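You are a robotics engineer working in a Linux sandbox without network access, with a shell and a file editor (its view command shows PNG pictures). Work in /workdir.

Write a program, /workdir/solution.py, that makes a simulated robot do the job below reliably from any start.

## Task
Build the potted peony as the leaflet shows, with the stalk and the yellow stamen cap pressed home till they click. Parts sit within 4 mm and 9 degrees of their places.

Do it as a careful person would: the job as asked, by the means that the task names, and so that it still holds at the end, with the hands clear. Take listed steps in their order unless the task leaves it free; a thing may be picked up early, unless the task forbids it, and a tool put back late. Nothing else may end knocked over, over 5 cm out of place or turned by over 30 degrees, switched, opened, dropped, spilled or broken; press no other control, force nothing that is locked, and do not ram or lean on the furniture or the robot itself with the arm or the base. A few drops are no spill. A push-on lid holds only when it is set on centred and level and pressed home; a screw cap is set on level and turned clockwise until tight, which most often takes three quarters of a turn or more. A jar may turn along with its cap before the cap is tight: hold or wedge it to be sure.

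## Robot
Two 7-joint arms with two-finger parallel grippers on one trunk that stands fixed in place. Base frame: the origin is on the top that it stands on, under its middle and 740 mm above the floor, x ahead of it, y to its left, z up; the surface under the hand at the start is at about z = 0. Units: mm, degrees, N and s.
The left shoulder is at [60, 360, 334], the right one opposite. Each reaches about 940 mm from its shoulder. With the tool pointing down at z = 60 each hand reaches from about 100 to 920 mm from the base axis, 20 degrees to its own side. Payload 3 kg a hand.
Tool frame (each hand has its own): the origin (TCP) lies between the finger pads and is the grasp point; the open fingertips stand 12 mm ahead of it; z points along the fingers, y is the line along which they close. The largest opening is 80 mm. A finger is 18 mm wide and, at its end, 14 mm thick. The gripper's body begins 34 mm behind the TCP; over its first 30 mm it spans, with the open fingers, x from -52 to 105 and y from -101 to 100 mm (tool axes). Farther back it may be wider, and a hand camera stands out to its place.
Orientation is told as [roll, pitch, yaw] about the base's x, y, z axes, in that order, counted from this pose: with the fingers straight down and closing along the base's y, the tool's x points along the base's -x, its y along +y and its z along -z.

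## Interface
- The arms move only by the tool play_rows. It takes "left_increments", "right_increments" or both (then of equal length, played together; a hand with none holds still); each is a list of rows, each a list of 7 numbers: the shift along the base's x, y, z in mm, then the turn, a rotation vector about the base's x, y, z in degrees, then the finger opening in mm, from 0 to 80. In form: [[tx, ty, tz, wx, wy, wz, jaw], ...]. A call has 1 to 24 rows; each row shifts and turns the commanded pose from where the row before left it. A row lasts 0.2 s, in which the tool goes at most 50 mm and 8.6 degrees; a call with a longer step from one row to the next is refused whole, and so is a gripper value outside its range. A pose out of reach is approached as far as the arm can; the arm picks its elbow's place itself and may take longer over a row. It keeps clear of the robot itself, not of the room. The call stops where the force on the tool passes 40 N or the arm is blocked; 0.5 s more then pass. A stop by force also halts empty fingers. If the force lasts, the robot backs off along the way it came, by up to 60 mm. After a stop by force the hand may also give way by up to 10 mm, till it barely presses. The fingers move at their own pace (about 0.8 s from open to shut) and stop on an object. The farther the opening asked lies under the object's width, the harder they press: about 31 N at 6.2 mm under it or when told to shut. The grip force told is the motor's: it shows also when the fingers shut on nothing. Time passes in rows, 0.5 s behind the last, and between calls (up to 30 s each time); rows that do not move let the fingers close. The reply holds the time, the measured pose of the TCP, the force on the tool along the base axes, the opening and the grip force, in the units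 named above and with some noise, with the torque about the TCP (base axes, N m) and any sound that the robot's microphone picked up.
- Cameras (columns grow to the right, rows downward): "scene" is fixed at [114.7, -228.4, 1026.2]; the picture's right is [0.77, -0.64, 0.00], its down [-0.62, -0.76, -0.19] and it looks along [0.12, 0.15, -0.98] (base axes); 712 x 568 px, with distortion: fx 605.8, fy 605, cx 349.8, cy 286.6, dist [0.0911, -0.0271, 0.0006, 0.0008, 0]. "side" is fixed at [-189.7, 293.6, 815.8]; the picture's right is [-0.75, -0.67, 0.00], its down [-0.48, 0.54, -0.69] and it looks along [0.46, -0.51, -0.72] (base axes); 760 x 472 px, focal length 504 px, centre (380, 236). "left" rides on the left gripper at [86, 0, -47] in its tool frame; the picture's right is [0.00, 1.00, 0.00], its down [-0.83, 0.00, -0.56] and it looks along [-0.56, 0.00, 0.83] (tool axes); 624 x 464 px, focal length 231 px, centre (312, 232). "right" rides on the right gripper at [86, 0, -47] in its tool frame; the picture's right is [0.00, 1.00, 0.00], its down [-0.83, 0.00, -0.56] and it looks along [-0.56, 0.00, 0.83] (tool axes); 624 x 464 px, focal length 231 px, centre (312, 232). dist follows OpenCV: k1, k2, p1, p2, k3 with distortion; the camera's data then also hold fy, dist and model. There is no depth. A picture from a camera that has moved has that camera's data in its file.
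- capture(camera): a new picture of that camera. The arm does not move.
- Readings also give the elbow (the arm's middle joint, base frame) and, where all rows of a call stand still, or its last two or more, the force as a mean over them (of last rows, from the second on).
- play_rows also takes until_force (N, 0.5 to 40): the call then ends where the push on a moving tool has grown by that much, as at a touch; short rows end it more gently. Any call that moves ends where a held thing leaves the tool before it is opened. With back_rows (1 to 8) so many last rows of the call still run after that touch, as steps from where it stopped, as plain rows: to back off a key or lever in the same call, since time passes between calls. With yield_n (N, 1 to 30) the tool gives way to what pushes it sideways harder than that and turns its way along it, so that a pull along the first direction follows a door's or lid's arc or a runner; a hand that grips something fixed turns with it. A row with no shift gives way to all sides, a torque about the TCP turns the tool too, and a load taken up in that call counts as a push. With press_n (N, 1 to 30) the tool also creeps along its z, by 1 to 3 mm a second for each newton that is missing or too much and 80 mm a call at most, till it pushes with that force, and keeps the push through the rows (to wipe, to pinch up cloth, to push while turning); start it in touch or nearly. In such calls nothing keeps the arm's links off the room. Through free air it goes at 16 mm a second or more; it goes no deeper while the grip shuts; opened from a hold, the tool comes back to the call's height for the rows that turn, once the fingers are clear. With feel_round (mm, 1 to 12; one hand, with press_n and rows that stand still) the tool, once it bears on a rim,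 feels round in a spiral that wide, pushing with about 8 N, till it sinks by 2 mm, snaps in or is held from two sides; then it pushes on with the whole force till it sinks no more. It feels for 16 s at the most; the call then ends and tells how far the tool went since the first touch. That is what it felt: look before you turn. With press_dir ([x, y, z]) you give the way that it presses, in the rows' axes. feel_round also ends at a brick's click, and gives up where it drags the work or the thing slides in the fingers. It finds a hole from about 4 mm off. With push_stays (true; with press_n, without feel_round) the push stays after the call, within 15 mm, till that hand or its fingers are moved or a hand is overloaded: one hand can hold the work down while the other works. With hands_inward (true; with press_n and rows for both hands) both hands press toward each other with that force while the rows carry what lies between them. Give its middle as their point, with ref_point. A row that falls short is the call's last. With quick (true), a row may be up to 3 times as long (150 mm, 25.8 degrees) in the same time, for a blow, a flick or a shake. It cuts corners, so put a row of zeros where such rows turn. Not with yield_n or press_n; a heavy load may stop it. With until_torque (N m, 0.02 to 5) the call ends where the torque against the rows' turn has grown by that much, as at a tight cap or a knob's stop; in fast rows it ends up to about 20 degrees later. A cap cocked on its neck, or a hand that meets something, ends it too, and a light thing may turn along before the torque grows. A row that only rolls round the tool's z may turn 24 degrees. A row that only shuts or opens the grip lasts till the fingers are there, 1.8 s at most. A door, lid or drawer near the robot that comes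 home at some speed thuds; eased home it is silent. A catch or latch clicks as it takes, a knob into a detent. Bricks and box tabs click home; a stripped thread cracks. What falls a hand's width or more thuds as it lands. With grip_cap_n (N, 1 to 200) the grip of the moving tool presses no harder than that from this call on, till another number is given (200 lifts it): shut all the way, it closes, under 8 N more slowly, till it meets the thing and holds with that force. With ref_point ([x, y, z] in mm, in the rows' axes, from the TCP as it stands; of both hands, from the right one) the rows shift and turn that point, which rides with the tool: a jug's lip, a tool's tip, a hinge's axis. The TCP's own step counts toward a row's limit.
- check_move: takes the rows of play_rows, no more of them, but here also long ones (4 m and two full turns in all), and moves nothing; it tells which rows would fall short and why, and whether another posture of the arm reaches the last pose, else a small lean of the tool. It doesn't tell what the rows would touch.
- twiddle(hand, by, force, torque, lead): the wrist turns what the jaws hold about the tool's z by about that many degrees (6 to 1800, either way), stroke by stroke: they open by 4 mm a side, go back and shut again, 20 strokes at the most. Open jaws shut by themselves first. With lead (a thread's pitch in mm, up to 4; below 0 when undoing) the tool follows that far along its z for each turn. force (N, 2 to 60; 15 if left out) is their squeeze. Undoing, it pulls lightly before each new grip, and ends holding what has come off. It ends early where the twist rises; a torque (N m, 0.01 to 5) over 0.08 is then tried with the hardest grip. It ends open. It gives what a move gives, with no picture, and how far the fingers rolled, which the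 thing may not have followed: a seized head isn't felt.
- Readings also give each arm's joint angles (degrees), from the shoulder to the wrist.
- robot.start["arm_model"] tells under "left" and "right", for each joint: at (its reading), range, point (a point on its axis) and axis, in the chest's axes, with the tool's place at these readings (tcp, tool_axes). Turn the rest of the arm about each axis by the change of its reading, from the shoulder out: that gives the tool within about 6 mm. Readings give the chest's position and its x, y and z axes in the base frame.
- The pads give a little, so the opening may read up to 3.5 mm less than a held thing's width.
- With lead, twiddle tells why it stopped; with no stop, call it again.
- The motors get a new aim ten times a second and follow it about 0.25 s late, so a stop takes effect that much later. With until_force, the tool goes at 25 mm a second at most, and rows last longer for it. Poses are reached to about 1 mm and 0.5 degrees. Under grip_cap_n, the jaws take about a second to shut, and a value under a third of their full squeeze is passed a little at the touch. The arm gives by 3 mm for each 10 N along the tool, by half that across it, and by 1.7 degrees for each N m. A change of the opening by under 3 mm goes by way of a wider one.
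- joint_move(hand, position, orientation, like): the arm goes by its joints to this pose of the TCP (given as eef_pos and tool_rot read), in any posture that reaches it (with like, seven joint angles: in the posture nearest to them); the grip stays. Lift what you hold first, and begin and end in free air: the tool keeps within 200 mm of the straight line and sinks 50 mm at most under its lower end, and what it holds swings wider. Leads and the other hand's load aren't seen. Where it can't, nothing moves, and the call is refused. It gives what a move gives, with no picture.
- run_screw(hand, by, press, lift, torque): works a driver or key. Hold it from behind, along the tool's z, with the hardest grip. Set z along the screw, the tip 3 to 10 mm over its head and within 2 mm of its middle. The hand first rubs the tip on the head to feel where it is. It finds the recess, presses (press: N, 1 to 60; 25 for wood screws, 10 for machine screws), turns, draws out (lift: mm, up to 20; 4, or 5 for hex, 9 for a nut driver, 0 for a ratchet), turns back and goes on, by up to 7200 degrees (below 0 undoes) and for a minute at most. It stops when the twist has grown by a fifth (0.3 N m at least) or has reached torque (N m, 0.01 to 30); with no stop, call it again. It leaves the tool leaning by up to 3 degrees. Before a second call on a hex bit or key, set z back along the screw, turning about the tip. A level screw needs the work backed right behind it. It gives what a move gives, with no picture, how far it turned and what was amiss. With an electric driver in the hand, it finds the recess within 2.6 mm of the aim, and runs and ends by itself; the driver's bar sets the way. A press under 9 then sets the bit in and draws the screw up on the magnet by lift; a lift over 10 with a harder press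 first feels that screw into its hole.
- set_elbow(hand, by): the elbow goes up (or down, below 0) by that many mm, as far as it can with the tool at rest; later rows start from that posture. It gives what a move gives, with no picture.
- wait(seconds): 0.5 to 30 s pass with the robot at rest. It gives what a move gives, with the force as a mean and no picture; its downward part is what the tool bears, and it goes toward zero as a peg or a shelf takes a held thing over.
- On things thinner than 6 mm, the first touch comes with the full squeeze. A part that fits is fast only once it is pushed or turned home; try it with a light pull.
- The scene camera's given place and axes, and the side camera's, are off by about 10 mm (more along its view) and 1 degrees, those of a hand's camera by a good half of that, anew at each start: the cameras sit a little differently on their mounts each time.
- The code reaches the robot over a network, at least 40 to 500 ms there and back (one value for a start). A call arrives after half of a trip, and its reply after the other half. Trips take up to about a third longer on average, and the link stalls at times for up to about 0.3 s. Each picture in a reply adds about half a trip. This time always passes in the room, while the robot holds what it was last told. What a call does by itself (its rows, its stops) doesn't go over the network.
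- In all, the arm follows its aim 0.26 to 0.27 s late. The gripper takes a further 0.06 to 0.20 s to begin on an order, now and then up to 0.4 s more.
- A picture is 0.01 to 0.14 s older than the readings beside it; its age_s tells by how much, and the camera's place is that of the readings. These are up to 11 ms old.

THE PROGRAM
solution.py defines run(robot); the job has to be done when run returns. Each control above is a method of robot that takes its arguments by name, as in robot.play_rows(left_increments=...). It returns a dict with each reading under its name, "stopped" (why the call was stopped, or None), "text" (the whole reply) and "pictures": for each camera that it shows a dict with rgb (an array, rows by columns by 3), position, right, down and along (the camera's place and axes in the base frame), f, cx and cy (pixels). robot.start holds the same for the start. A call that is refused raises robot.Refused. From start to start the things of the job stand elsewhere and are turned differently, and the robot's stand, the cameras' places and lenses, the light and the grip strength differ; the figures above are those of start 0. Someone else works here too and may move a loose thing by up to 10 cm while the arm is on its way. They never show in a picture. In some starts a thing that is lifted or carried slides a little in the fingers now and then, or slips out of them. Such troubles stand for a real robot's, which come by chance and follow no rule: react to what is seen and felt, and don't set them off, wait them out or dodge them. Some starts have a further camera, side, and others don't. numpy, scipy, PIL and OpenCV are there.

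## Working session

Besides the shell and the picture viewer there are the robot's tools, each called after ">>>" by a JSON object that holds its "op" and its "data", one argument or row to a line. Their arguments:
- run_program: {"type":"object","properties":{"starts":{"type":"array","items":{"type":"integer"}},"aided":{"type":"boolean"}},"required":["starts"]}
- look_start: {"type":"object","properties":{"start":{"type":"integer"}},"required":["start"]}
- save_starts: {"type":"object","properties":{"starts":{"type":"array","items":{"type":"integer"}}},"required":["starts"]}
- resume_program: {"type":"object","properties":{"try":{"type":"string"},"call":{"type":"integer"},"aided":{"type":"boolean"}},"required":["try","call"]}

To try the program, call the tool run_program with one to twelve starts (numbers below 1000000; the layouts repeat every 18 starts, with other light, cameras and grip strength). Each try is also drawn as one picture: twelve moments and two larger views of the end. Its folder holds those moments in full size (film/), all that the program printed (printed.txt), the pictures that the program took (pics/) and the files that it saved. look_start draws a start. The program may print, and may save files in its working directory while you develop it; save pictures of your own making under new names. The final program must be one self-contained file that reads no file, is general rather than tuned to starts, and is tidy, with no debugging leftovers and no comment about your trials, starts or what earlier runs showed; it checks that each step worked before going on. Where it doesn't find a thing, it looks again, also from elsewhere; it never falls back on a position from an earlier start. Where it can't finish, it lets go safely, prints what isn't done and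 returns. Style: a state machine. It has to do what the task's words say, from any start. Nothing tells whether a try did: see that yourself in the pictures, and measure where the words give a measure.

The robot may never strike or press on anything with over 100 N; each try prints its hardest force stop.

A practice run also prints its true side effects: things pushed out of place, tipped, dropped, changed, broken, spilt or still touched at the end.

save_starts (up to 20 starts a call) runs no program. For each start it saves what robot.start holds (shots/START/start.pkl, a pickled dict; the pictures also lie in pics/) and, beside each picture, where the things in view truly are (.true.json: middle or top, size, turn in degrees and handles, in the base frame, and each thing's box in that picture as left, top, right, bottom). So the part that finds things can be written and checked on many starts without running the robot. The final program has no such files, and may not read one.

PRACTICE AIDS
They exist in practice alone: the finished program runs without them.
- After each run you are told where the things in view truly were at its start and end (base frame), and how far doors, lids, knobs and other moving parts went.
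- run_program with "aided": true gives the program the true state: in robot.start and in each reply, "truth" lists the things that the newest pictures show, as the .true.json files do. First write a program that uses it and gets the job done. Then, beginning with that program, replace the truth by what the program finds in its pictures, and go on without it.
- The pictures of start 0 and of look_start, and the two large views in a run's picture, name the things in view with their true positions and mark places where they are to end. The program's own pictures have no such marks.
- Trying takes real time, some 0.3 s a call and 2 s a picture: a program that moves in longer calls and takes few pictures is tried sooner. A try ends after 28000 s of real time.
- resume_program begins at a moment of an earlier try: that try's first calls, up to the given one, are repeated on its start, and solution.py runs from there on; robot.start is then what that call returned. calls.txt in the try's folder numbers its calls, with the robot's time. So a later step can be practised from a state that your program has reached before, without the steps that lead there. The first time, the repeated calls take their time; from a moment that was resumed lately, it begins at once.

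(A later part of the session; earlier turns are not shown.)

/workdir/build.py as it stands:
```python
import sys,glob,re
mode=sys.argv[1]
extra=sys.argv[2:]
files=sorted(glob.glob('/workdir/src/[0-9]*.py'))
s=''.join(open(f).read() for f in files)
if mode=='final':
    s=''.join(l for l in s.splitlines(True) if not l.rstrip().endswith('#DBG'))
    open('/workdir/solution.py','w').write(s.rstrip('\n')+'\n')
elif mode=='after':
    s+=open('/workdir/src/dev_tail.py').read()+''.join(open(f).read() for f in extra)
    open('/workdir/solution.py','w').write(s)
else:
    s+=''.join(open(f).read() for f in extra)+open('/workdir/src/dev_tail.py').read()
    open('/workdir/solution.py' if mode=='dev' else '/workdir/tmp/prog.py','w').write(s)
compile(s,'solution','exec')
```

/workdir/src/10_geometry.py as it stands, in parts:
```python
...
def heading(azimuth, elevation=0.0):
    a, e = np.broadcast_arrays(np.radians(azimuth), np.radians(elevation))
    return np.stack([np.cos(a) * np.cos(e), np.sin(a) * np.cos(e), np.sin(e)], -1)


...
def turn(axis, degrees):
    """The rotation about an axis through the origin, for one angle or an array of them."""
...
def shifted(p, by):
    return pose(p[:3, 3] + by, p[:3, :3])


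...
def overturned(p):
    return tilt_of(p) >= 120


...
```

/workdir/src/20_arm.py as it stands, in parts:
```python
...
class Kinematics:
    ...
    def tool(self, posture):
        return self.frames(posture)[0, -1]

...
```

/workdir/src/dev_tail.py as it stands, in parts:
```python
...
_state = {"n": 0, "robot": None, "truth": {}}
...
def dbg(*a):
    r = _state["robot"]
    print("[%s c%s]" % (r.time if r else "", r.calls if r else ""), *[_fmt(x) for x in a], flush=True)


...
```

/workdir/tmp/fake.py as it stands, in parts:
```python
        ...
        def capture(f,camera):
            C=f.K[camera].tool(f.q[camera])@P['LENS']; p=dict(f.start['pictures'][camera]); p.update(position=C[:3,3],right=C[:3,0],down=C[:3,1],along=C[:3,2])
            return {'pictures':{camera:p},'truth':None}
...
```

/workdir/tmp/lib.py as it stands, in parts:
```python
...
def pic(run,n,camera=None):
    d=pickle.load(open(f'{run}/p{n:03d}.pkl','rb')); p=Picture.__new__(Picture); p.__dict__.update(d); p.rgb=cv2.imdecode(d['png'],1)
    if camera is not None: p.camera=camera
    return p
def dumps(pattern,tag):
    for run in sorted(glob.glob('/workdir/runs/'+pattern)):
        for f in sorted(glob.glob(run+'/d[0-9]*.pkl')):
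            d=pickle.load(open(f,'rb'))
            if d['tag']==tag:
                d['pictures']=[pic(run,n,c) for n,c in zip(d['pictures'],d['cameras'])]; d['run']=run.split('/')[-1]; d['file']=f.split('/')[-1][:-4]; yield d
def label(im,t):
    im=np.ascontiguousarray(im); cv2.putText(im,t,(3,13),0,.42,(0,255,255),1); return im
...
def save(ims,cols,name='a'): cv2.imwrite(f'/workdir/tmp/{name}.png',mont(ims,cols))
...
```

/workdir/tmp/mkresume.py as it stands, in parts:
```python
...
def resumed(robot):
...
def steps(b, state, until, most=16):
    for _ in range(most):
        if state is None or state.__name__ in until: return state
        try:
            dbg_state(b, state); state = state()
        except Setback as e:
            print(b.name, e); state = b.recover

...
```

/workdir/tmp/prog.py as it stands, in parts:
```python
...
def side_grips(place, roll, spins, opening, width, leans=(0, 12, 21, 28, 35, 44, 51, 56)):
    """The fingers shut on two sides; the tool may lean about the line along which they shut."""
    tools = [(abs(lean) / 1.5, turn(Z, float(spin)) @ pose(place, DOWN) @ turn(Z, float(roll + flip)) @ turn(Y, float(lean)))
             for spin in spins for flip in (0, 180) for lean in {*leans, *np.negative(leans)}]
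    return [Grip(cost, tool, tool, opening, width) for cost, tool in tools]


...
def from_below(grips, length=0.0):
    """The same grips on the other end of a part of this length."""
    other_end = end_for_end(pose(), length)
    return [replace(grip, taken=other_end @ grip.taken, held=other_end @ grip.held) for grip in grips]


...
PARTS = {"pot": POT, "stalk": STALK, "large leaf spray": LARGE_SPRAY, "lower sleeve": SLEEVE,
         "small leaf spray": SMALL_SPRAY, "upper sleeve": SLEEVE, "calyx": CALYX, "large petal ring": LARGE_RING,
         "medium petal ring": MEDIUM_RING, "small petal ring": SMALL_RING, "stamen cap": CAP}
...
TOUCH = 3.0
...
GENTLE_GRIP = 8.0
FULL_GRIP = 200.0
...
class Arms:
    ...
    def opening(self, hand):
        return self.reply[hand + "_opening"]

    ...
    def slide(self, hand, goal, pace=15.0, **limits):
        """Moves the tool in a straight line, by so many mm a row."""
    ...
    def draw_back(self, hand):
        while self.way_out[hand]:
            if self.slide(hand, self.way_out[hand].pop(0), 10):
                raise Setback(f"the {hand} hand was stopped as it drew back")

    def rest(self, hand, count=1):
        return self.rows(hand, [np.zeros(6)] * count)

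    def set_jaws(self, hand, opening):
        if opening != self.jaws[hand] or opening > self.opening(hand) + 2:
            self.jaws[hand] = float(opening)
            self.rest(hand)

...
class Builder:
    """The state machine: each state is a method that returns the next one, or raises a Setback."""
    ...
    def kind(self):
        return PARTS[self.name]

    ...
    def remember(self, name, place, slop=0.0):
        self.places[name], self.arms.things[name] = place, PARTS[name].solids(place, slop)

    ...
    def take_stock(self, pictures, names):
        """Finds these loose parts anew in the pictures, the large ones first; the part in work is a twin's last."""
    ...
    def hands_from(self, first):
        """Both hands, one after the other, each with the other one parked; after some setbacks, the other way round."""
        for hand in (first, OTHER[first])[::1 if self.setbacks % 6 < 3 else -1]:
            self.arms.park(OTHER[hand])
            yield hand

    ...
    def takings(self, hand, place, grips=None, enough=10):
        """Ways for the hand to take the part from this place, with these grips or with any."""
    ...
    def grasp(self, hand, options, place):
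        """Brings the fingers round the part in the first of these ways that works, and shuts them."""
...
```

>>> {"op": "run_program", "data": {
  "starts": [22],
  "aided": true
}}

```text
start 22: the program ran to its end; ended at 294 s after 191 calls; force stops 0; side effects: none; picture: runs/037_start22/film.png
truly, at the start (base frame, mm): weighted pot middle [314.0, 43.0, 41.0], turned -54.0 degrees; large leaf spray middle [381.0, 230.0, 18.0], turned -90.0 degrees; stem sleeve middle [109.0, -12.0, 13.0], turned -145.0 degrees; small leaf spray middle [60.0, 201.0, 10.0], turned -119.0 degrees; stem sleeve middle [261.0, 196.0, 21.0], turned -99.0 degrees; calyx middle [188.0, 138.0, 15.0], turned -24.0 degrees; large petal ring middle [345.0, -155.0, 24.0], turned -174.0 degrees; medium petal ring middle [207.0, -163.0, 24.0], turned -35.0 degrees; small petal ring middle [176.0, 21.0, 22.0], turned 127.0 degrees; flower stalk middle [432.0, -201.0, 113.0], turned -90.0 degrees; stamen cap middle [346.0, -73.0, 18.0], turned -45.0 degrees; leaflet middle [575.0, 50.0, 133.0], turned -90.0 degrees; teal t-shirt middle [443.0, -422.0, 26.0]; shirt basket middle [445.0, -430.0, 30.0], turned -90.0 degrees; folded teal t-shirt middle [400.0, 465.0, 31.0], turned -89.0 degrees; folded teal t-shirt middle [410.0, 469.0, 10.0], turned -91.0 degrees
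truly, at the end (base frame, mm): weighted pot middle [314.0, 43.0, 41.0], turned -54.0 degrees; large leaf spray middle [381.0, 230.0, 18.0], turned -90.0 degrees; stem sleeve middle [109.0, -12.0, 13.0], turned -145.0 degrees; small leaf spray middle [60.0, 201.0, 10.0], turned -119.0 degrees; stem sleeve middle [261.0, 196.0, 21.0], turned -99.0 degrees; calyx middle [188.0, 138.0, 15.0], turned -24.0 degrees; large petal ring middle [349.0, -157.0, 24.0], turned -172.0 degrees; medium petal ring middle [207.0, -32.0, 24.0], turned 19.0 degrees; small petal ring middle [157.0, 32.0, 16.0], turned 97.0 degrees; flower stalk middle [432.0, -201.0, 113.0], turned -90.0 degrees; stamen cap middle [346.0, -73.0, 18.0], turned -45.0 degrees; teal t-shirt middle [443.0, -422.0, 26.0]; folded teal t-shirt middle [400.0, 465.0, 31.0], turned -89.0 degrees; shirt basket middle [445.0, -430.0, 30.0], turned -90.0 degrees; folded teal t-shirt middle [410.0, 469.0, 10.0], turned -91.0 degrees

[165.4 c111]   fit [24, 25] [0.16 0.37] [69. 69.] [-52. -54. -53. -61.] [238.2 -86.6  16.1] z[-0.038  0.765  0.643]
[165.4 c111]   fit [24, 25] [0.04 0.4 ] [57. 57.] [-39. -29. -31. -29.] [231.8 -62.   45.6] z[-0.348  0.452 -0.821]
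[165.4 c111]   spot pink 42.75 0.86 [226. -34.]
medium petal ring it is not where it was seen
[165.4 c111] recover ['medium petal ring'] right s4 cpu 26
[165.4 c111] find ['medium petal ring'] right s5 cpu 26
[178.5 c118]   fit [26, 27] [0.77 0.76] [69. 69.] [93. 92. 93. 93.] [228.3 -39.7   8.3] z[ 0.013 -0.025  1.   ]
[178.5 c118]   fit [26, 27] [0.31 0.58] [57. 57.] [10.  5.  6. -3.] [229.3 -39.9  26.5] z[-0.534 -0.218 -0.817]
[178.5 c118] pick ['medium petal ring'] right s6 cpu 28
[193.6 c126]   still at [0.67] [189] [0. 0. 0.]
[199.2 c130]   drift right [ 54.   7.   8. 160. 131.  15. -68.] [ 1.  7. -2. -4.  7.  1. -8.] [ 7.  6. -6. -4.  6.  2. -6.]
[201.4 c132]   shut 13.50 11 [-0.14  0.31  0.4 ] 26.00
[206.1 c136] refused right [ 62. -15.   7. 156. 111. -27. -72.] [ 35. -22.  13. 162.  94.  37.  -9.]
[206.1 c137] refused right [ 62. -15.   7. 156. 111. -27. -72.] [ 49. -18.  10. 159. 103.   5. -41.]
[216.0 c143] drop from [245. -75. 208.] z[ 0.321 -0.557 -0.766]
[217.2 c144] heard thud
[219.9 c146] find ['medium petal ring'] right s7 cpu 29
[240.4 c158]   fit [29, 30] [0.26 0.34] [69. 69.] [-27. -33. -32. -49.] [248.9 -77.4  10.4] z[ 0.051 -0.74   0.671]
[240.4 c158]   fit [29, 30] [0.2  0.22] [57. 57.] [-34. -31. -29. -29.] [260.5 -72.7  31.1] z[-0.138  0.293 -0.946]
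[240.4 c158]   spot pink 42.75 0.53 [ 264. -126.]
medium petal ring it is not where it was seen
[240.4 c158] recover ['medium petal ring'] right s8 cpu 31
[240.4 c158] find ['medium petal ring'] right s9 cpu 31
[252.0 c165]   fit [31, 32] [1.1  0.95] [69. 69.] [139. 147. 147. 142.] [ 274.  -119.6    9.5] z[-0.17   0.101  0.98 ]
[252.0 c165]   fit [31, 32] [1.12 1.01] [57. 57.] [64. 67. 67. 68.] [ 271.3 -118.    25.2] z[ 0.048 -0.096 -0.994]
[252.0 c165] pick ['medium petal ring'] right s10 cpu 34
[268.4 c174]   still at [0.59] [189] [0. 0. 0.]
[276.1 c180]   shut 12.80 11 [-0.24 -0.11  0.74] 23.13
[285.6 c185] drop from [245. -75. 208.] z[-0.321  0.557 -0.766]
[286.6 c186] heard thud
[294.2 c191] pick ['medium petal ring'] right s11 cpu 35
[294.2 c191] places {'large petal ring': (array([ 346., -156.,    4.]), np.float64(0.0)), 'small petal ring': (array([176.,  20.,   4.]), np.float64(0.0)), 'medium petal ring': (array([245., -75.,   8.]), np.float64(0.0))}
```

```bash
cd /workdir && cat > tmp/body3.py <<'EOF'
def run(robot):
    global GENTLE_GRIP, FULL_GRIP
    b = resumed(robot); arms = b.arms; kind = b.kind
    hubs = kind.foot_grips
    chords = from_below(side_grips((27, 0, 14), 0, range(0, 360, 30), 80, 73, (0, 12)), 32)
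    for tag, grips, force in VARIANTS:
        kind.foot_grips = {"hub": hubs, "chord": chords}[tag]; GENTLE_GRIP = FULL_GRIP = force; b.setbacks = 0
        steps(b, b.find, ["pick", "finish"])
        place = b.places[b.name]
        if not overturned(place): dbg("upright again"); return
        try:
            for h in b.hands_from(b.hand):
                options = b.takings(h, place)
                if options: break
            o = b.grasp(h, options, place)
        except Setback as e:
            dbg("RESULT", tag, force, "no grasp", e); arms.set_jaws(h, 80); arms.draw_back(h); b.remember(b.name, place); continue
        down = arms.tool(h); up = shifted(down, 20 * Z); t0 = _state["robot"].time
        arms.slide(h, up, 10); arms.capture(h)
        for k in range(14):
            if arms.opening(h) < 5: break
            arms.slide(h, shifted(up, 12 * heading(180. * k)) @ turn(X + Y, 8. * (-1) ** k), 12); arms.rest(h, 2)
        arms.capture(h)
        dbg("RESULT", tag, force, "held", arms.opening(h), _state["robot"].time - t0)
        if arms.opening(h) > 5: arms.slide(h, up); arms.slide(h, down, 3, until_force=TOUCH)
        arms.set_jaws(h, o.opening); arms.draw_back(h); b.remember(b.name, place)


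VARIANTS = [("hub", 0, 3.), ("chord", 0, 200.), ("hub", 0, 8.), ("chord", 0, 12.), ("hub", 0, 3.), ("hub", 0, 15.), ("chord", 0, 12.)]
EOF
python3 tmp/mkresume.py runs/028_start54/s099.pkl tmp/body3.py
```

```text
(no output)
```

>>> {"op": "resume_program", "data": {
  "try": "028_start54",
  "call": 514
}}

```text
start 54: the program ran to its end; ended at 1365 s after 164 calls; force stops 0; side effects: none; picture: runs/038_start54/film.png
truly, at the start (base frame, mm): weighted pot middle [264.0, -161.0, 41.0], turned 142.0 degrees; large leaf spray middle [381.0, 130.0, 18.0], turned -90.0 degrees; stem sleeve middle [365.0, -173.0, 21.0], turned -142.0 degrees; small leaf spray middle [242.0, 156.0, 18.0], turned -91.0 degrees; stem sleeve middle [157.0, 55.0, 6.0], turned -86.0 degrees; calyx middle [252.0, 51.0, 15.0], turned 56.0 degrees; large petal ring middle [296.0, -317.0, 24.0], turned -4.0 degrees; medium petal ring middle [112.0, -34.0, 16.0], turned 174.0 degrees; small petal ring middle [81.0, -156.0, 14.0], turned 63.0 degrees; flower stalk middle [429.0, -299.0, 113.0], turned -90.0 degrees; stamen cap middle [159.0, 138.0, 8.0], turned -90.0 degrees; leaflet middle [575.0, -50.0, 133.0], turned -90.0 degrees; teal t-shirt middle [443.0, -522.0, 26.0]; shirt basket middle [445.0, -530.0, 30.0], turned -90.0 degrees; peony board middle [315.0, -50.0, 18.0], turned -90.0 degrees
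truly, at the end (base frame, mm): weighted pot middle [265.0, -160.0, 41.0], turned 141.0 degrees; large leaf spray middle [266.0, -175.0, 110.0], turned -89.0 degrees; stem sleeve middle [265.0, -160.0, 129.0], turned -149.0 degrees; small leaf spray middle [265.0, -148.0, 151.0], turned 90.0 degrees; stem sleeve middle [266.0, -161.0, 169.0], turned -127.0 degrees; calyx middle [263.0, -159.0, 189.0], turned 134.0 degrees; large petal ring middle [266.0, -161.0, 212.0], turned -18.0 degrees; medium petal ring middle [236.0, -82.0, 24.0], turned 9.0 degrees; small petal ring middle [81.0, -156.0, 14.0], turned 63.0 degrees; flower stalk middle [265.0, -160.0, 149.0], turned -30.0 degrees; stamen cap middle [159.0, 138.0, 8.0], turned -90.0 degrees; folded teal t-shirt middle [400.0, 365.0, 31.0], turned -89.0 degrees; folded teal t-shirt middle [410.0, 370.0, 10.0], turned -91.0 degrees; teal t-shirt middle [443.0, -522.0, 26.0]; shirt basket middle [445.0, -530.0, 30.0], turned -90.0 degrees
ULT chord 200.00 held 2.80 1.80
[1185.7 c74] find ['medium petal ring'] left s5 cpu 10
[1203.5 c82]   fit [13, 14] [0.2  0.04] [69. 69.] [-96. -86. -79. -80.] [182.7  67.   11.7] z[0.522 0.037 0.852]
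[1203.5 c82]   fit [13, 14] [0.14 0.05] [57. 57.] [-45. -54. -44. -58.] [191.   78.3  32.4] z[ 0.401 -0.142 -0.905]
[1203.5 c82]   spot pink 42.75 0.45 None
medium petal ring it is not where it was seen
[1203.5 c82] recover ['medium petal ring'] left s6 cpu 13
[1203.5 c82] find ['medium petal ring'] left s7 cpu 13
[1203.5 c82] survey ['medium petal ring'] left s8 cpu 13
[1247.4 c109]   spot pink 42.75 0.58 [238. -76.]
[1247.4 c109]   spot pink 27.75 0.81 [  84. -154.]
[1247.4 c109]   spot yellow 8 0.91 [162. 134.]
[1247.4 c109] find ['medium petal ring'] left s9 cpu 16
[1260.4 c115]   fit [23, 24] [0.25 0.74] [69. 69.] [-14. -17. -16. -14.] [247.8 -90.3  12.4] z[-0.291  0.311  0.905]
[1260.4 c115]   fit [23, 24] [1.07 0.98] [57. 57.] [114. 114. 114. 114.] [236.6 -81.7  40. ] z[-0.001  0.004 -1.   ]
[1268.5 c118] RESULT hub 8.00 no grasp no free way for the arm
[1268.5 c118] find ['medium petal ring'] right s10 cpu 18
[1280.9 c126]   fit [25, 26] [0.07 0.66] [69. 69.] [-30. -37. -37. -44.] [224.2 -79.4  13.5] z[ 0.363 -0.23   0.903]
[1280.9 c126]   fit [25, 26] [1.02 0.77] [57. 57.] [102. 102. 103. 103.] [236.8 -81.5  40.1] z[ 0.002  0.014 -1.   ]
[1290.1 c129] RESULT chord 12.00 no grasp no free way for the arm
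[1290.1 c129] find ['medium petal ring'] right s11 cpu 21
[1304.7 c138]   fit [27, 28] [0.8  0.17] [69. 69.] [-20. -19. -22. -28.] [247.8 -87.6  14.3] z[-0.295  0.272  0.916]
[1304.7 c138]   fit [27, 28] [0.99 0.85] [57. 57.] [114. 114. 116. 114.] [236.8 -82.   39.8] z[-0.002  0.019 -1.   ]
[1312.3 c140] RESULT hub 3.00 no grasp no free way for the arm
[1312.3 c140] find ['medium petal ring'] right s12 cpu 24
[1330.5 c149]   fit [29, 30] [0.81 0.28] [69. 69.] [-21. -24. -15. -20.] [248.6 -87.4  13.4] z[-0.349  0.206  0.914]
[1330.5 c149]   fit [29, 30] [0.98 1.03] [57. 57.] [116. 116. 117. 117.] [236.7 -81.9  39.8] z[-0.     0.013 -1.   ]
[1338.3 c151] RESULT hub 15.00 no grasp no free way for the arm
[1338.3 c151] find ['medium petal ring'] right s13 cpu 27
[1355.5 c161]   fit [31, 32] [0.72 0.33] [69. 69.] [-42. -31. -25. -17.] [247.2 -80.4  16.8] z[-0.408 -0.253  0.877]
[1355.5 c161]   fit [31, 32] [1.03 1.06] [57. 57.] [122. 122. 122. 122.] [236.6 -81.5  40. ] z[-0.015  0.006 -1.   ]
[1364.7 c164] RESULT chord 12.00 no grasp no free way for the arm
```

```bash
cd /workdir; head -32 runs/038_start54/printed.txt | cut -c1-190; cat > tmp/v1.py <<'EOF'
exec(open('/workdir/tmp/lib.py').read())
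run='/workdir/runs/'+sys.argv[1]
save([label(np.ascontiguousarray(pic(run,int(n)).rgb[120:440,100:524,::-1]),n) for n in sys.argv[2:]],3)
EOF
python3 tmp/v1.py 038_start54 5 6 7 10 11 12
```

```text
[0 c0] find ['medium petal ring'] left s1 cpu 1
[1074.1 c6]   fit [1, 2] [0.01 0.49] [69. 69.] [-53. -52. -66. -80.] [156.7 106.1  15.5] z[0.254 0.694 0.673]
[1074.1 c6]   fit [1, 2] [0.01 0.46] [57. 57.] [-39. -34. -28. -34.] [164.8 107.   42.1] z[-0.155 -0.556 -0.817]
[1074.1 c6]   spot pink 42.75 0.49 [200.  70.]
medium petal ring it is not where it was seen
[1074.1 c6] recover ['medium petal ring'] left s2 cpu 4
[1074.1 c6] find ['medium petal ring'] left s3 cpu 4
[1088.6 c13]   fit [3, 4] [0.92 0.17] [69. 69.] [-22. -18. -16. -21.] [197.2  87.5  14.9] z[ 0.24  -0.404  0.883]
[1088.6 c13]   fit [3, 4] [1.09 1.13] [57. 57.] [133. 133. 133. 133.] [201.9  74.8  39.7] z[ 0.017 -0.007 -1.   ]
[1096.0 c17]   still at [0.83] [117] [0. 0. 0.]
[1107.2 c23]   shut 14.50 14.80 [ 0.37 -0.32  0.36] 1.06
[1113.3 c28]   drift left [ 27.  20.  39. 144. 150. -16. -58.] None [ 16.   7.  -5.  -6.  -8. -16.  18.]
[1116.3 c30]   drift left [ 43.  26.  34. 138. 142. -32. -40.] [-21.  -6.  12.   7.  -2.  15.  -7.] [-18.  -6.   8.   6.   4.  15. -13.]
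[1119.4 c32]   drift left [ 25.  20.  42. 144. 146. -16. -53.] None [ 18.   7.  -7.  -6.  -5. -16.  13.]
[1122.4 c34]   drift left [ 43.  27.  35. 138. 141. -33. -40.] [-23.  -5.  13.   8.  -3.  16.  -5.] [-19.  -6.   8.   6.   4.  16. -13.]
[1125.4 c36]   drift left [ 23.  20.  44. 144. 145. -17. -53.] None [ 19.   6.  -8.  -6.  -4. -16.  14.]
[1128.5 c38]   drift left [ 42.  27.  36. 138. 141. -33. -39.] [-23.  -5.  13.   8.  -4.  16.  -5.] [-19.  -6.   8.   7.   4.  16. -13.]
[1131.5 c40]   drift left [ 24.  20.  44. 145. 144. -17. -52.] None [ 17.   6.  -7.  -6.  -4. -16.  13.]
[1134.5 c42]   drift left [ 41.  27.  37. 138. 140. -33. -39.] [-22.  -5.  13.   8.  -4.  15.  -5.] [-18.  -6.   8.   6.   3.  16. -13.]
[1137.5 c44]   drift left [ 22.  21.  45. 145. 144. -17. -52.] None [ 19.   6.  -8.  -6.  -4. -16.  14.]
[1140.5 c46]   drift left [ 41.  27.  37. 139. 139. -33. -37.] [-23.  -5.  14.   7.  -4.  15.  -5.] [-19.  -6.   8.   6.   4.  16. -14.]
[1143.4 c48] STOPPED play_rows stopped in row 4 (left hand): the held thing left the tool; the comman [([200.4, 74.5, 70.4], 6.0)] None
[1144.7 c50] RESULT hub 3.00 held 0.30 37.50
[1149.4 c53] find ['medium petal ring'] left s4 cpu 7
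[1158.4 c59]   fit [8, 9] [0.25 0.79] [69. 69.] [-14. -15.   1. -22.] [192.4  80.4   5. ] z[ 0.069 -0.277  0.958]
[1158.4 c59]   fit [8, 9] [0.8 1.1] [57. 57.] [109. 111. 110. 112.] [204.7  74.5  39.6] z[ 0.029 -0.011 -1.   ]
[1170.3 c64]   still at [0.66] [117] [0. 0. 0.]
[1178.2 c68]   shut 71.70 73 [ 0.59 -0.01  0.68] 1.80
[1180.0 c69] STOPPED play_rows stopped in row 3 (left hand): the held thing left the tool; the comman [([205.3, 101.2, 43.3], 2.8)] None
[1180.0 c71] RESULT chord 200.00 held 2.80 1.80
[1185.7 c74] find ['medium petal ring'] left s5 cpu 10
[1203.5 c82]   fit [13, 14] [0.2  0.04] [69. 69.] [-96. -86. -79. -80.] [182.7  67.   11.7] z[0.522 0.037 0.852]
```

View /workdir/tmp/a.png

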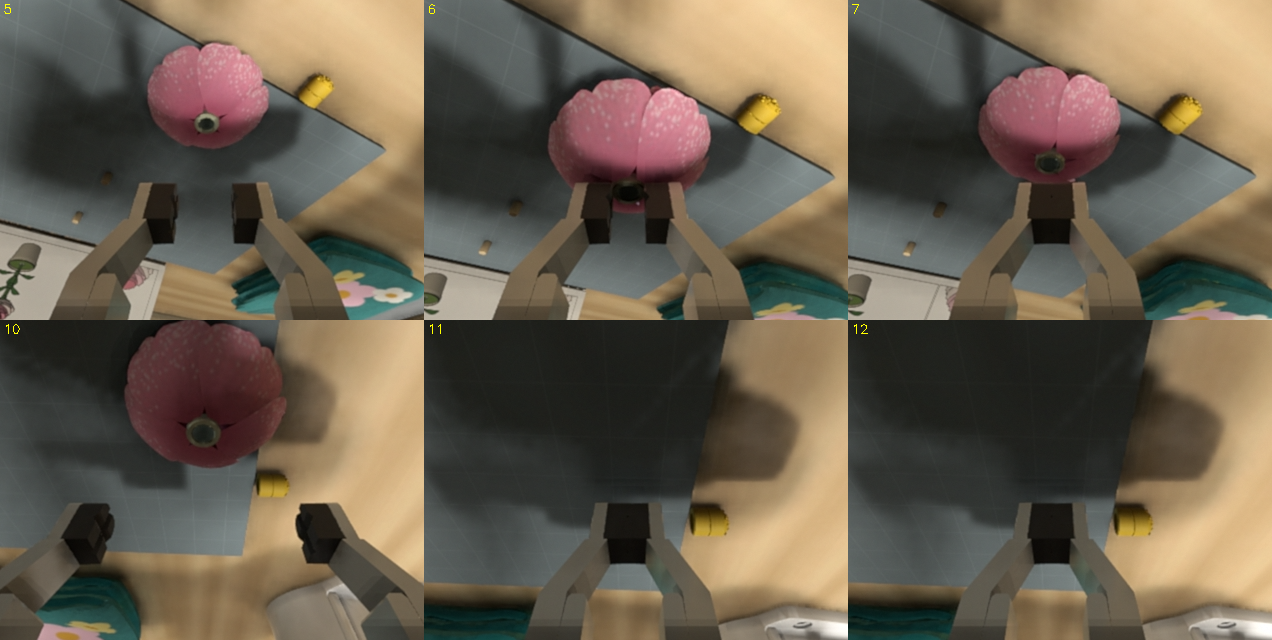

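```bash
cd /workdir && python3 - <<'EOF'
s=open('tmp/body3.py').read()
s=s.replace("global GENTLE_GRIP, FULL_GRIP","global GENTLE_GRIP, FULL_GRIP, TOUCH, dbg_slid\n    dbg_slid = lambda *a: None")
s=s.replace("GENTLE_GRIP = FULL_GRIP = force;","GENTLE_GRIP = FULL_GRIP = force; TOUCH = grips;")
s=s.replace('dbg("RESULT", tag, force, "held"','dbg("RESULT", tag, force, "press", grips, "held"')
s=s.replace("for k in range(14)","for k in range(20)")
s=s[:s.index("VARIANTS = ")]+'VARIANTS = [("hub", 3., 1.5), ("hub", 3., 8.), ("hub", 10., 3.), ("hub", 3., 3.), ("hub", 10., 8.), ("hub", 10., 1.5), ("hub", 18., 3.), ("hub", 18., 8.)]\n'
open('tmp/body3.py','w').write(s)
EOF
python3 tmp/mkresume.py runs/028_start54/s099.pkl tmp/body3.py
```

```text
(no output)
```

>>> {"op": "resume_program", "data": {
  "try": "028_start54",
  "call": 514
}}

```text
start 54: the simulator could not run this start; take another
```

```bash
cd /workdir; grep -E 'RESULT|shut|^[^[]' runs/039_start54/printed.txt | cut -c1-150
```

```text
medium petal ring it is not where it was seen
[1108.7 c23]   shut 13.40 14.80 [ 0.51  0.39 -0.01] 0.94
[1171.1 c66] RESULT hub 1.50 press 3.00 held 0.00 62.40
[1205.4 c85]   shut 14.10 14.80 [ 0.38 -0.3   0.44] 1.99
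[1259.2 c122] RESULT hub 8.00 press 3.00 held 0.10 53.80
[1299.5 c141]   shut 13.60 14.80 [-0.76 -0.38  0.52] 1.26
[1346.8 c174] RESULT hub 3.00 press 10.00 held 0.00 47.30
[1384.0 c193]   shut 14.30 14.80 [ 0.59  0.01 -0.16] 1.04
[1446.2 c236] RESULT hub 3.00 press 3.00 held 13.80 62.20
[1487.7 c260]   shut 13.70 14.80 [-0.47 -0.2   0.26] 0.87
[1498.2 c269] RESULT hub 8.00 press 10.00 held 0.60 10.50
[1540.5 c291]   shut 13.80 14.80 [ 0.07 -1.58  0.29] 1.19
[1603.9 c334] RESULT hub 1.50 press 10.00 held 13.80 63.40
[1641.5 c355]   shut 13.60 14.80 [-0.06  0.25  1.08] 0.85
[1655.1 c366] RESULT hub 3.00 press 18.00 held 0.00 13.60
[1692.8 c385]   shut 13.30 14.80 [ 0.56 -0.35  0.11] 0.64
[1755.0 c428] RESULT hub 8.00 press 18.00 held 13.30 62.20
```

```bash
cd /workdir && cat > tmp/t_outer2.py <<'EOF'
exec(open('/workdir/tmp/lib.py').read())
class FakeArms: 
    def __init__(s): s.things={}
for d in dumps('036_start54','outer'):
    save([label(np.ascontiguousarray(cv2.resize(p.rgb[:,:,::-1],None,fx=.65,fy=.65,interpolation=cv2.INTER_AREA)),p.hand) for p in d['pictures']],3)
    for name in list(PARTS)[2:]:
        b=Builder.__new__(Builder); b.arms=FakeArms(); b.todo=d['todo']; b.early=[name]; b.mat=d['mat']; b.places={}; b.setbacks=0; b.casts=d['casts']
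        for n,p in d['places'].items(): b.remember(n,p)
        print(name); b.take_stock(d['pictures'],[name])
EOF
OMP_NUM_THREADS=1 python3 tmp/t_outer2.py | paste - - | cut -c1-150
```

```text
large leaf spray	[ c]   spot green 71.50 0.45 None
lower sleeve	[ c]   spot green 7 0.28 None
small leaf spray	[ c]   spot green 52 0.45 None
upper sleeve	[ c]   spot green 7 0.28 None
calyx	[ c]   spot green 26.60 0.28 None
large petal ring	[ c]   spot pale 52.50 0.45 None
medium petal ring	[ c]   spot pink 42.75 0.45 None
small petal ring	[ c]   spot pink 27.75 0.84 [  84. -162.]
stamen cap	[ c]   spot yellow 8 0.99 [162. 148.]
```

View /workdir/tmp/a.png

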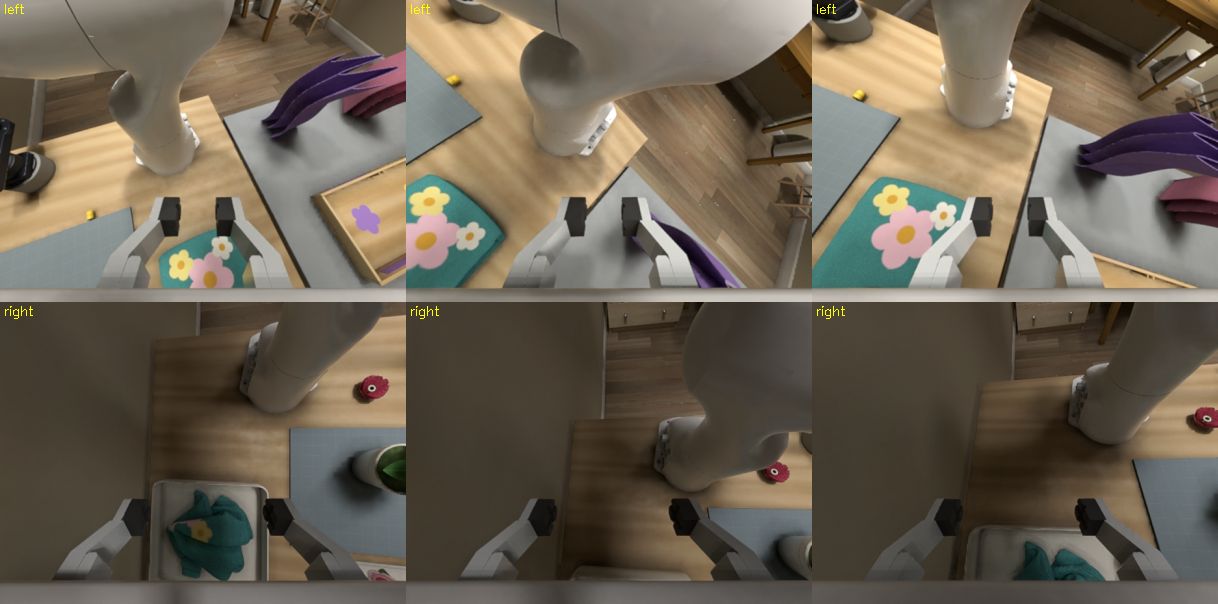

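```bash
cd /workdir && ls src tmp/*.py && wc -l src/*.py && grep -n "walls\|furniture\|OUTER_VIEWS\|^TRIES" src/*.py | head -50
```

```text
tmp/body1.py
tmp/body2.py
tmp/body3.py
tmp/calyx.py
tmp/e1.py
tmp/e10.py
tmp/e11.py
tmp/e12.py
tmp/e2.py
tmp/e21.py
tmp/e3.py
tmp/e4.py
tmp/e5.py
tmp/e6.py
tmp/e7.py
tmp/e8.py
tmp/e9.py
tmp/ed.py
tmp/fake.py
tmp/fake2.py
tmp/fake3.py
tmp/fix011.py
tmp/lib.py
tmp/mc.py
tmp/mc3.py
tmp/mc4.py
tmp/mkresume.py
tmp/mont.py
tmp/moves.py
tmp/o.py
tmp/ov.py
tmp/probe_back.py
tmp/prog.py
tmp/prog_bg.py
tmp/resume_tail.py
tmp/scene.py
tmp/slid.py
tmp/slips.py
tmp/solution_012.py
tmp/solution_021.py
tmp/t1.py
tmp/t10.py
tmp/t11.py
tmp/t12.py
tmp/t13.py
tmp/t14.py
tmp/t2.py
tmp/t20.py
tmp/t21.py
tmp/t22.py
tmp/t23.py
tmp/t3.py
tmp/t30.py
tmp/t31.py
tmp/t32.py
tmp/t33.py
tmp/t34.py
tmp/t35.py
tmp/t36.py
tmp/t37.py
tmp/t38.py
tmp/t39.py
tmp/t4.py
tmp/t40.py
tmp/t41.py
tmp/t42.py
tmp/t43.py
tmp/t44.py
tmp/t45.py
tmp/t46.py
tmp/t47.py
tmp/t48.py
tmp/t5.py
tmp/t50.py
tmp/t51.py
tmp/t52.py
tmp/t53.py
tmp/t54.py
tmp/t55.py
tmp/t56.py
tmp/t57.py
tmp/t58.py
tmp/t6.py
tmp/t7.py
tmp/t8.py
tmp/t9.py
tmp/t_outer.py
tmp/t_outer2.py
tmp/t_stock.py
tmp/u1.py
tmp/u2.py
tmp/u3.py
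tmp/u4.py
tmp/u5.py
tmp/u6.py
tmp/u7.py
tmp/u8.py
tmp/u9.py
tmp/v1.py
tmp/v2.py
tmp/v3.py
tmp/v4.py
tmp/v5.py
tmp/v6.py
tmp/v7.py
tmp/v8.py
tmp/v9.py
tmp/w1.py
tmp/w2.py
tmp/w3.py
tmp/z.py

src:
10_geometry.py
20_arm.py
30_camera.py
34_outline.py
36_parts.py
40_motion.py
50_survey.py
60_builder.py
dev_bound.py
dev_collect.py
dev_far.py
dev_flip.py
dev_probe.py
dev_push.py
dev_tail.py
dev_why.py
   195 src/10_geometry.py
   145 src/20_arm.py
   131 src/30_camera.py
   185 src/34_outline.py
   220 src/36_parts.py
   491 src/40_motion.py
   214 src/50_survey.py
   779 src/60_builder.py
    40 src/dev_bound.py
    53 src/dev_collect.py
    48 src/dev_far.py
    29 src/dev_flip.py
    40 src/dev_probe.py
    32 src/dev_push.py
   129 src/dev_tail.py
    29 src/dev_why.py
  2760 total
src/40_motion.py:16:def walls(mat):
src/40_motion.py:17:    """The walls and the shelf, and the room behind the robot, which it does not see."""
src/40_motion.py:26:def furniture(mat):
src/40_motion.py:27:    """What stands round the mat: walls and shelf, the leaflet on its stand, the basket and the folded shirts."""
src/40_motion.py:28:    return walls(mat) + [box(leaflet_frame(mat), (0, -214, 0), (16, 214, 313)),
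src/50_survey.py:58:OUTER_VIEWS = [((-60, 440, 400), (-230, 500, 0), 0), ((-160, 490, 380), (-300, 530, 0), 0),
src/60_builder.py:11:TRIES = 10
src/60_builder.py:130:            taken = furniture(self.mat) + robot_stand() + [cylinder(self.mat @ pose(HOLDER), 28, 0, 100)]
src/60_builder.py:442:        arms.room = table_and_mat(self.mat) + furniture(self.mat) + unseen_parts(self.mat)
src/60_builder.py:448:        arms.room = table_and_mat(self.mat) + furniture(self.mat)
src/60_builder.py:460:            pictures = self.look_round(HANDS, OUTER_VIEWS)
src/dev_collect.py:17:    arms.room = table_and_mat(mat) + furniture(mat)
src/dev_collect.py:34:    arms.room = table_and_mat(mat) + furniture(mat)
```

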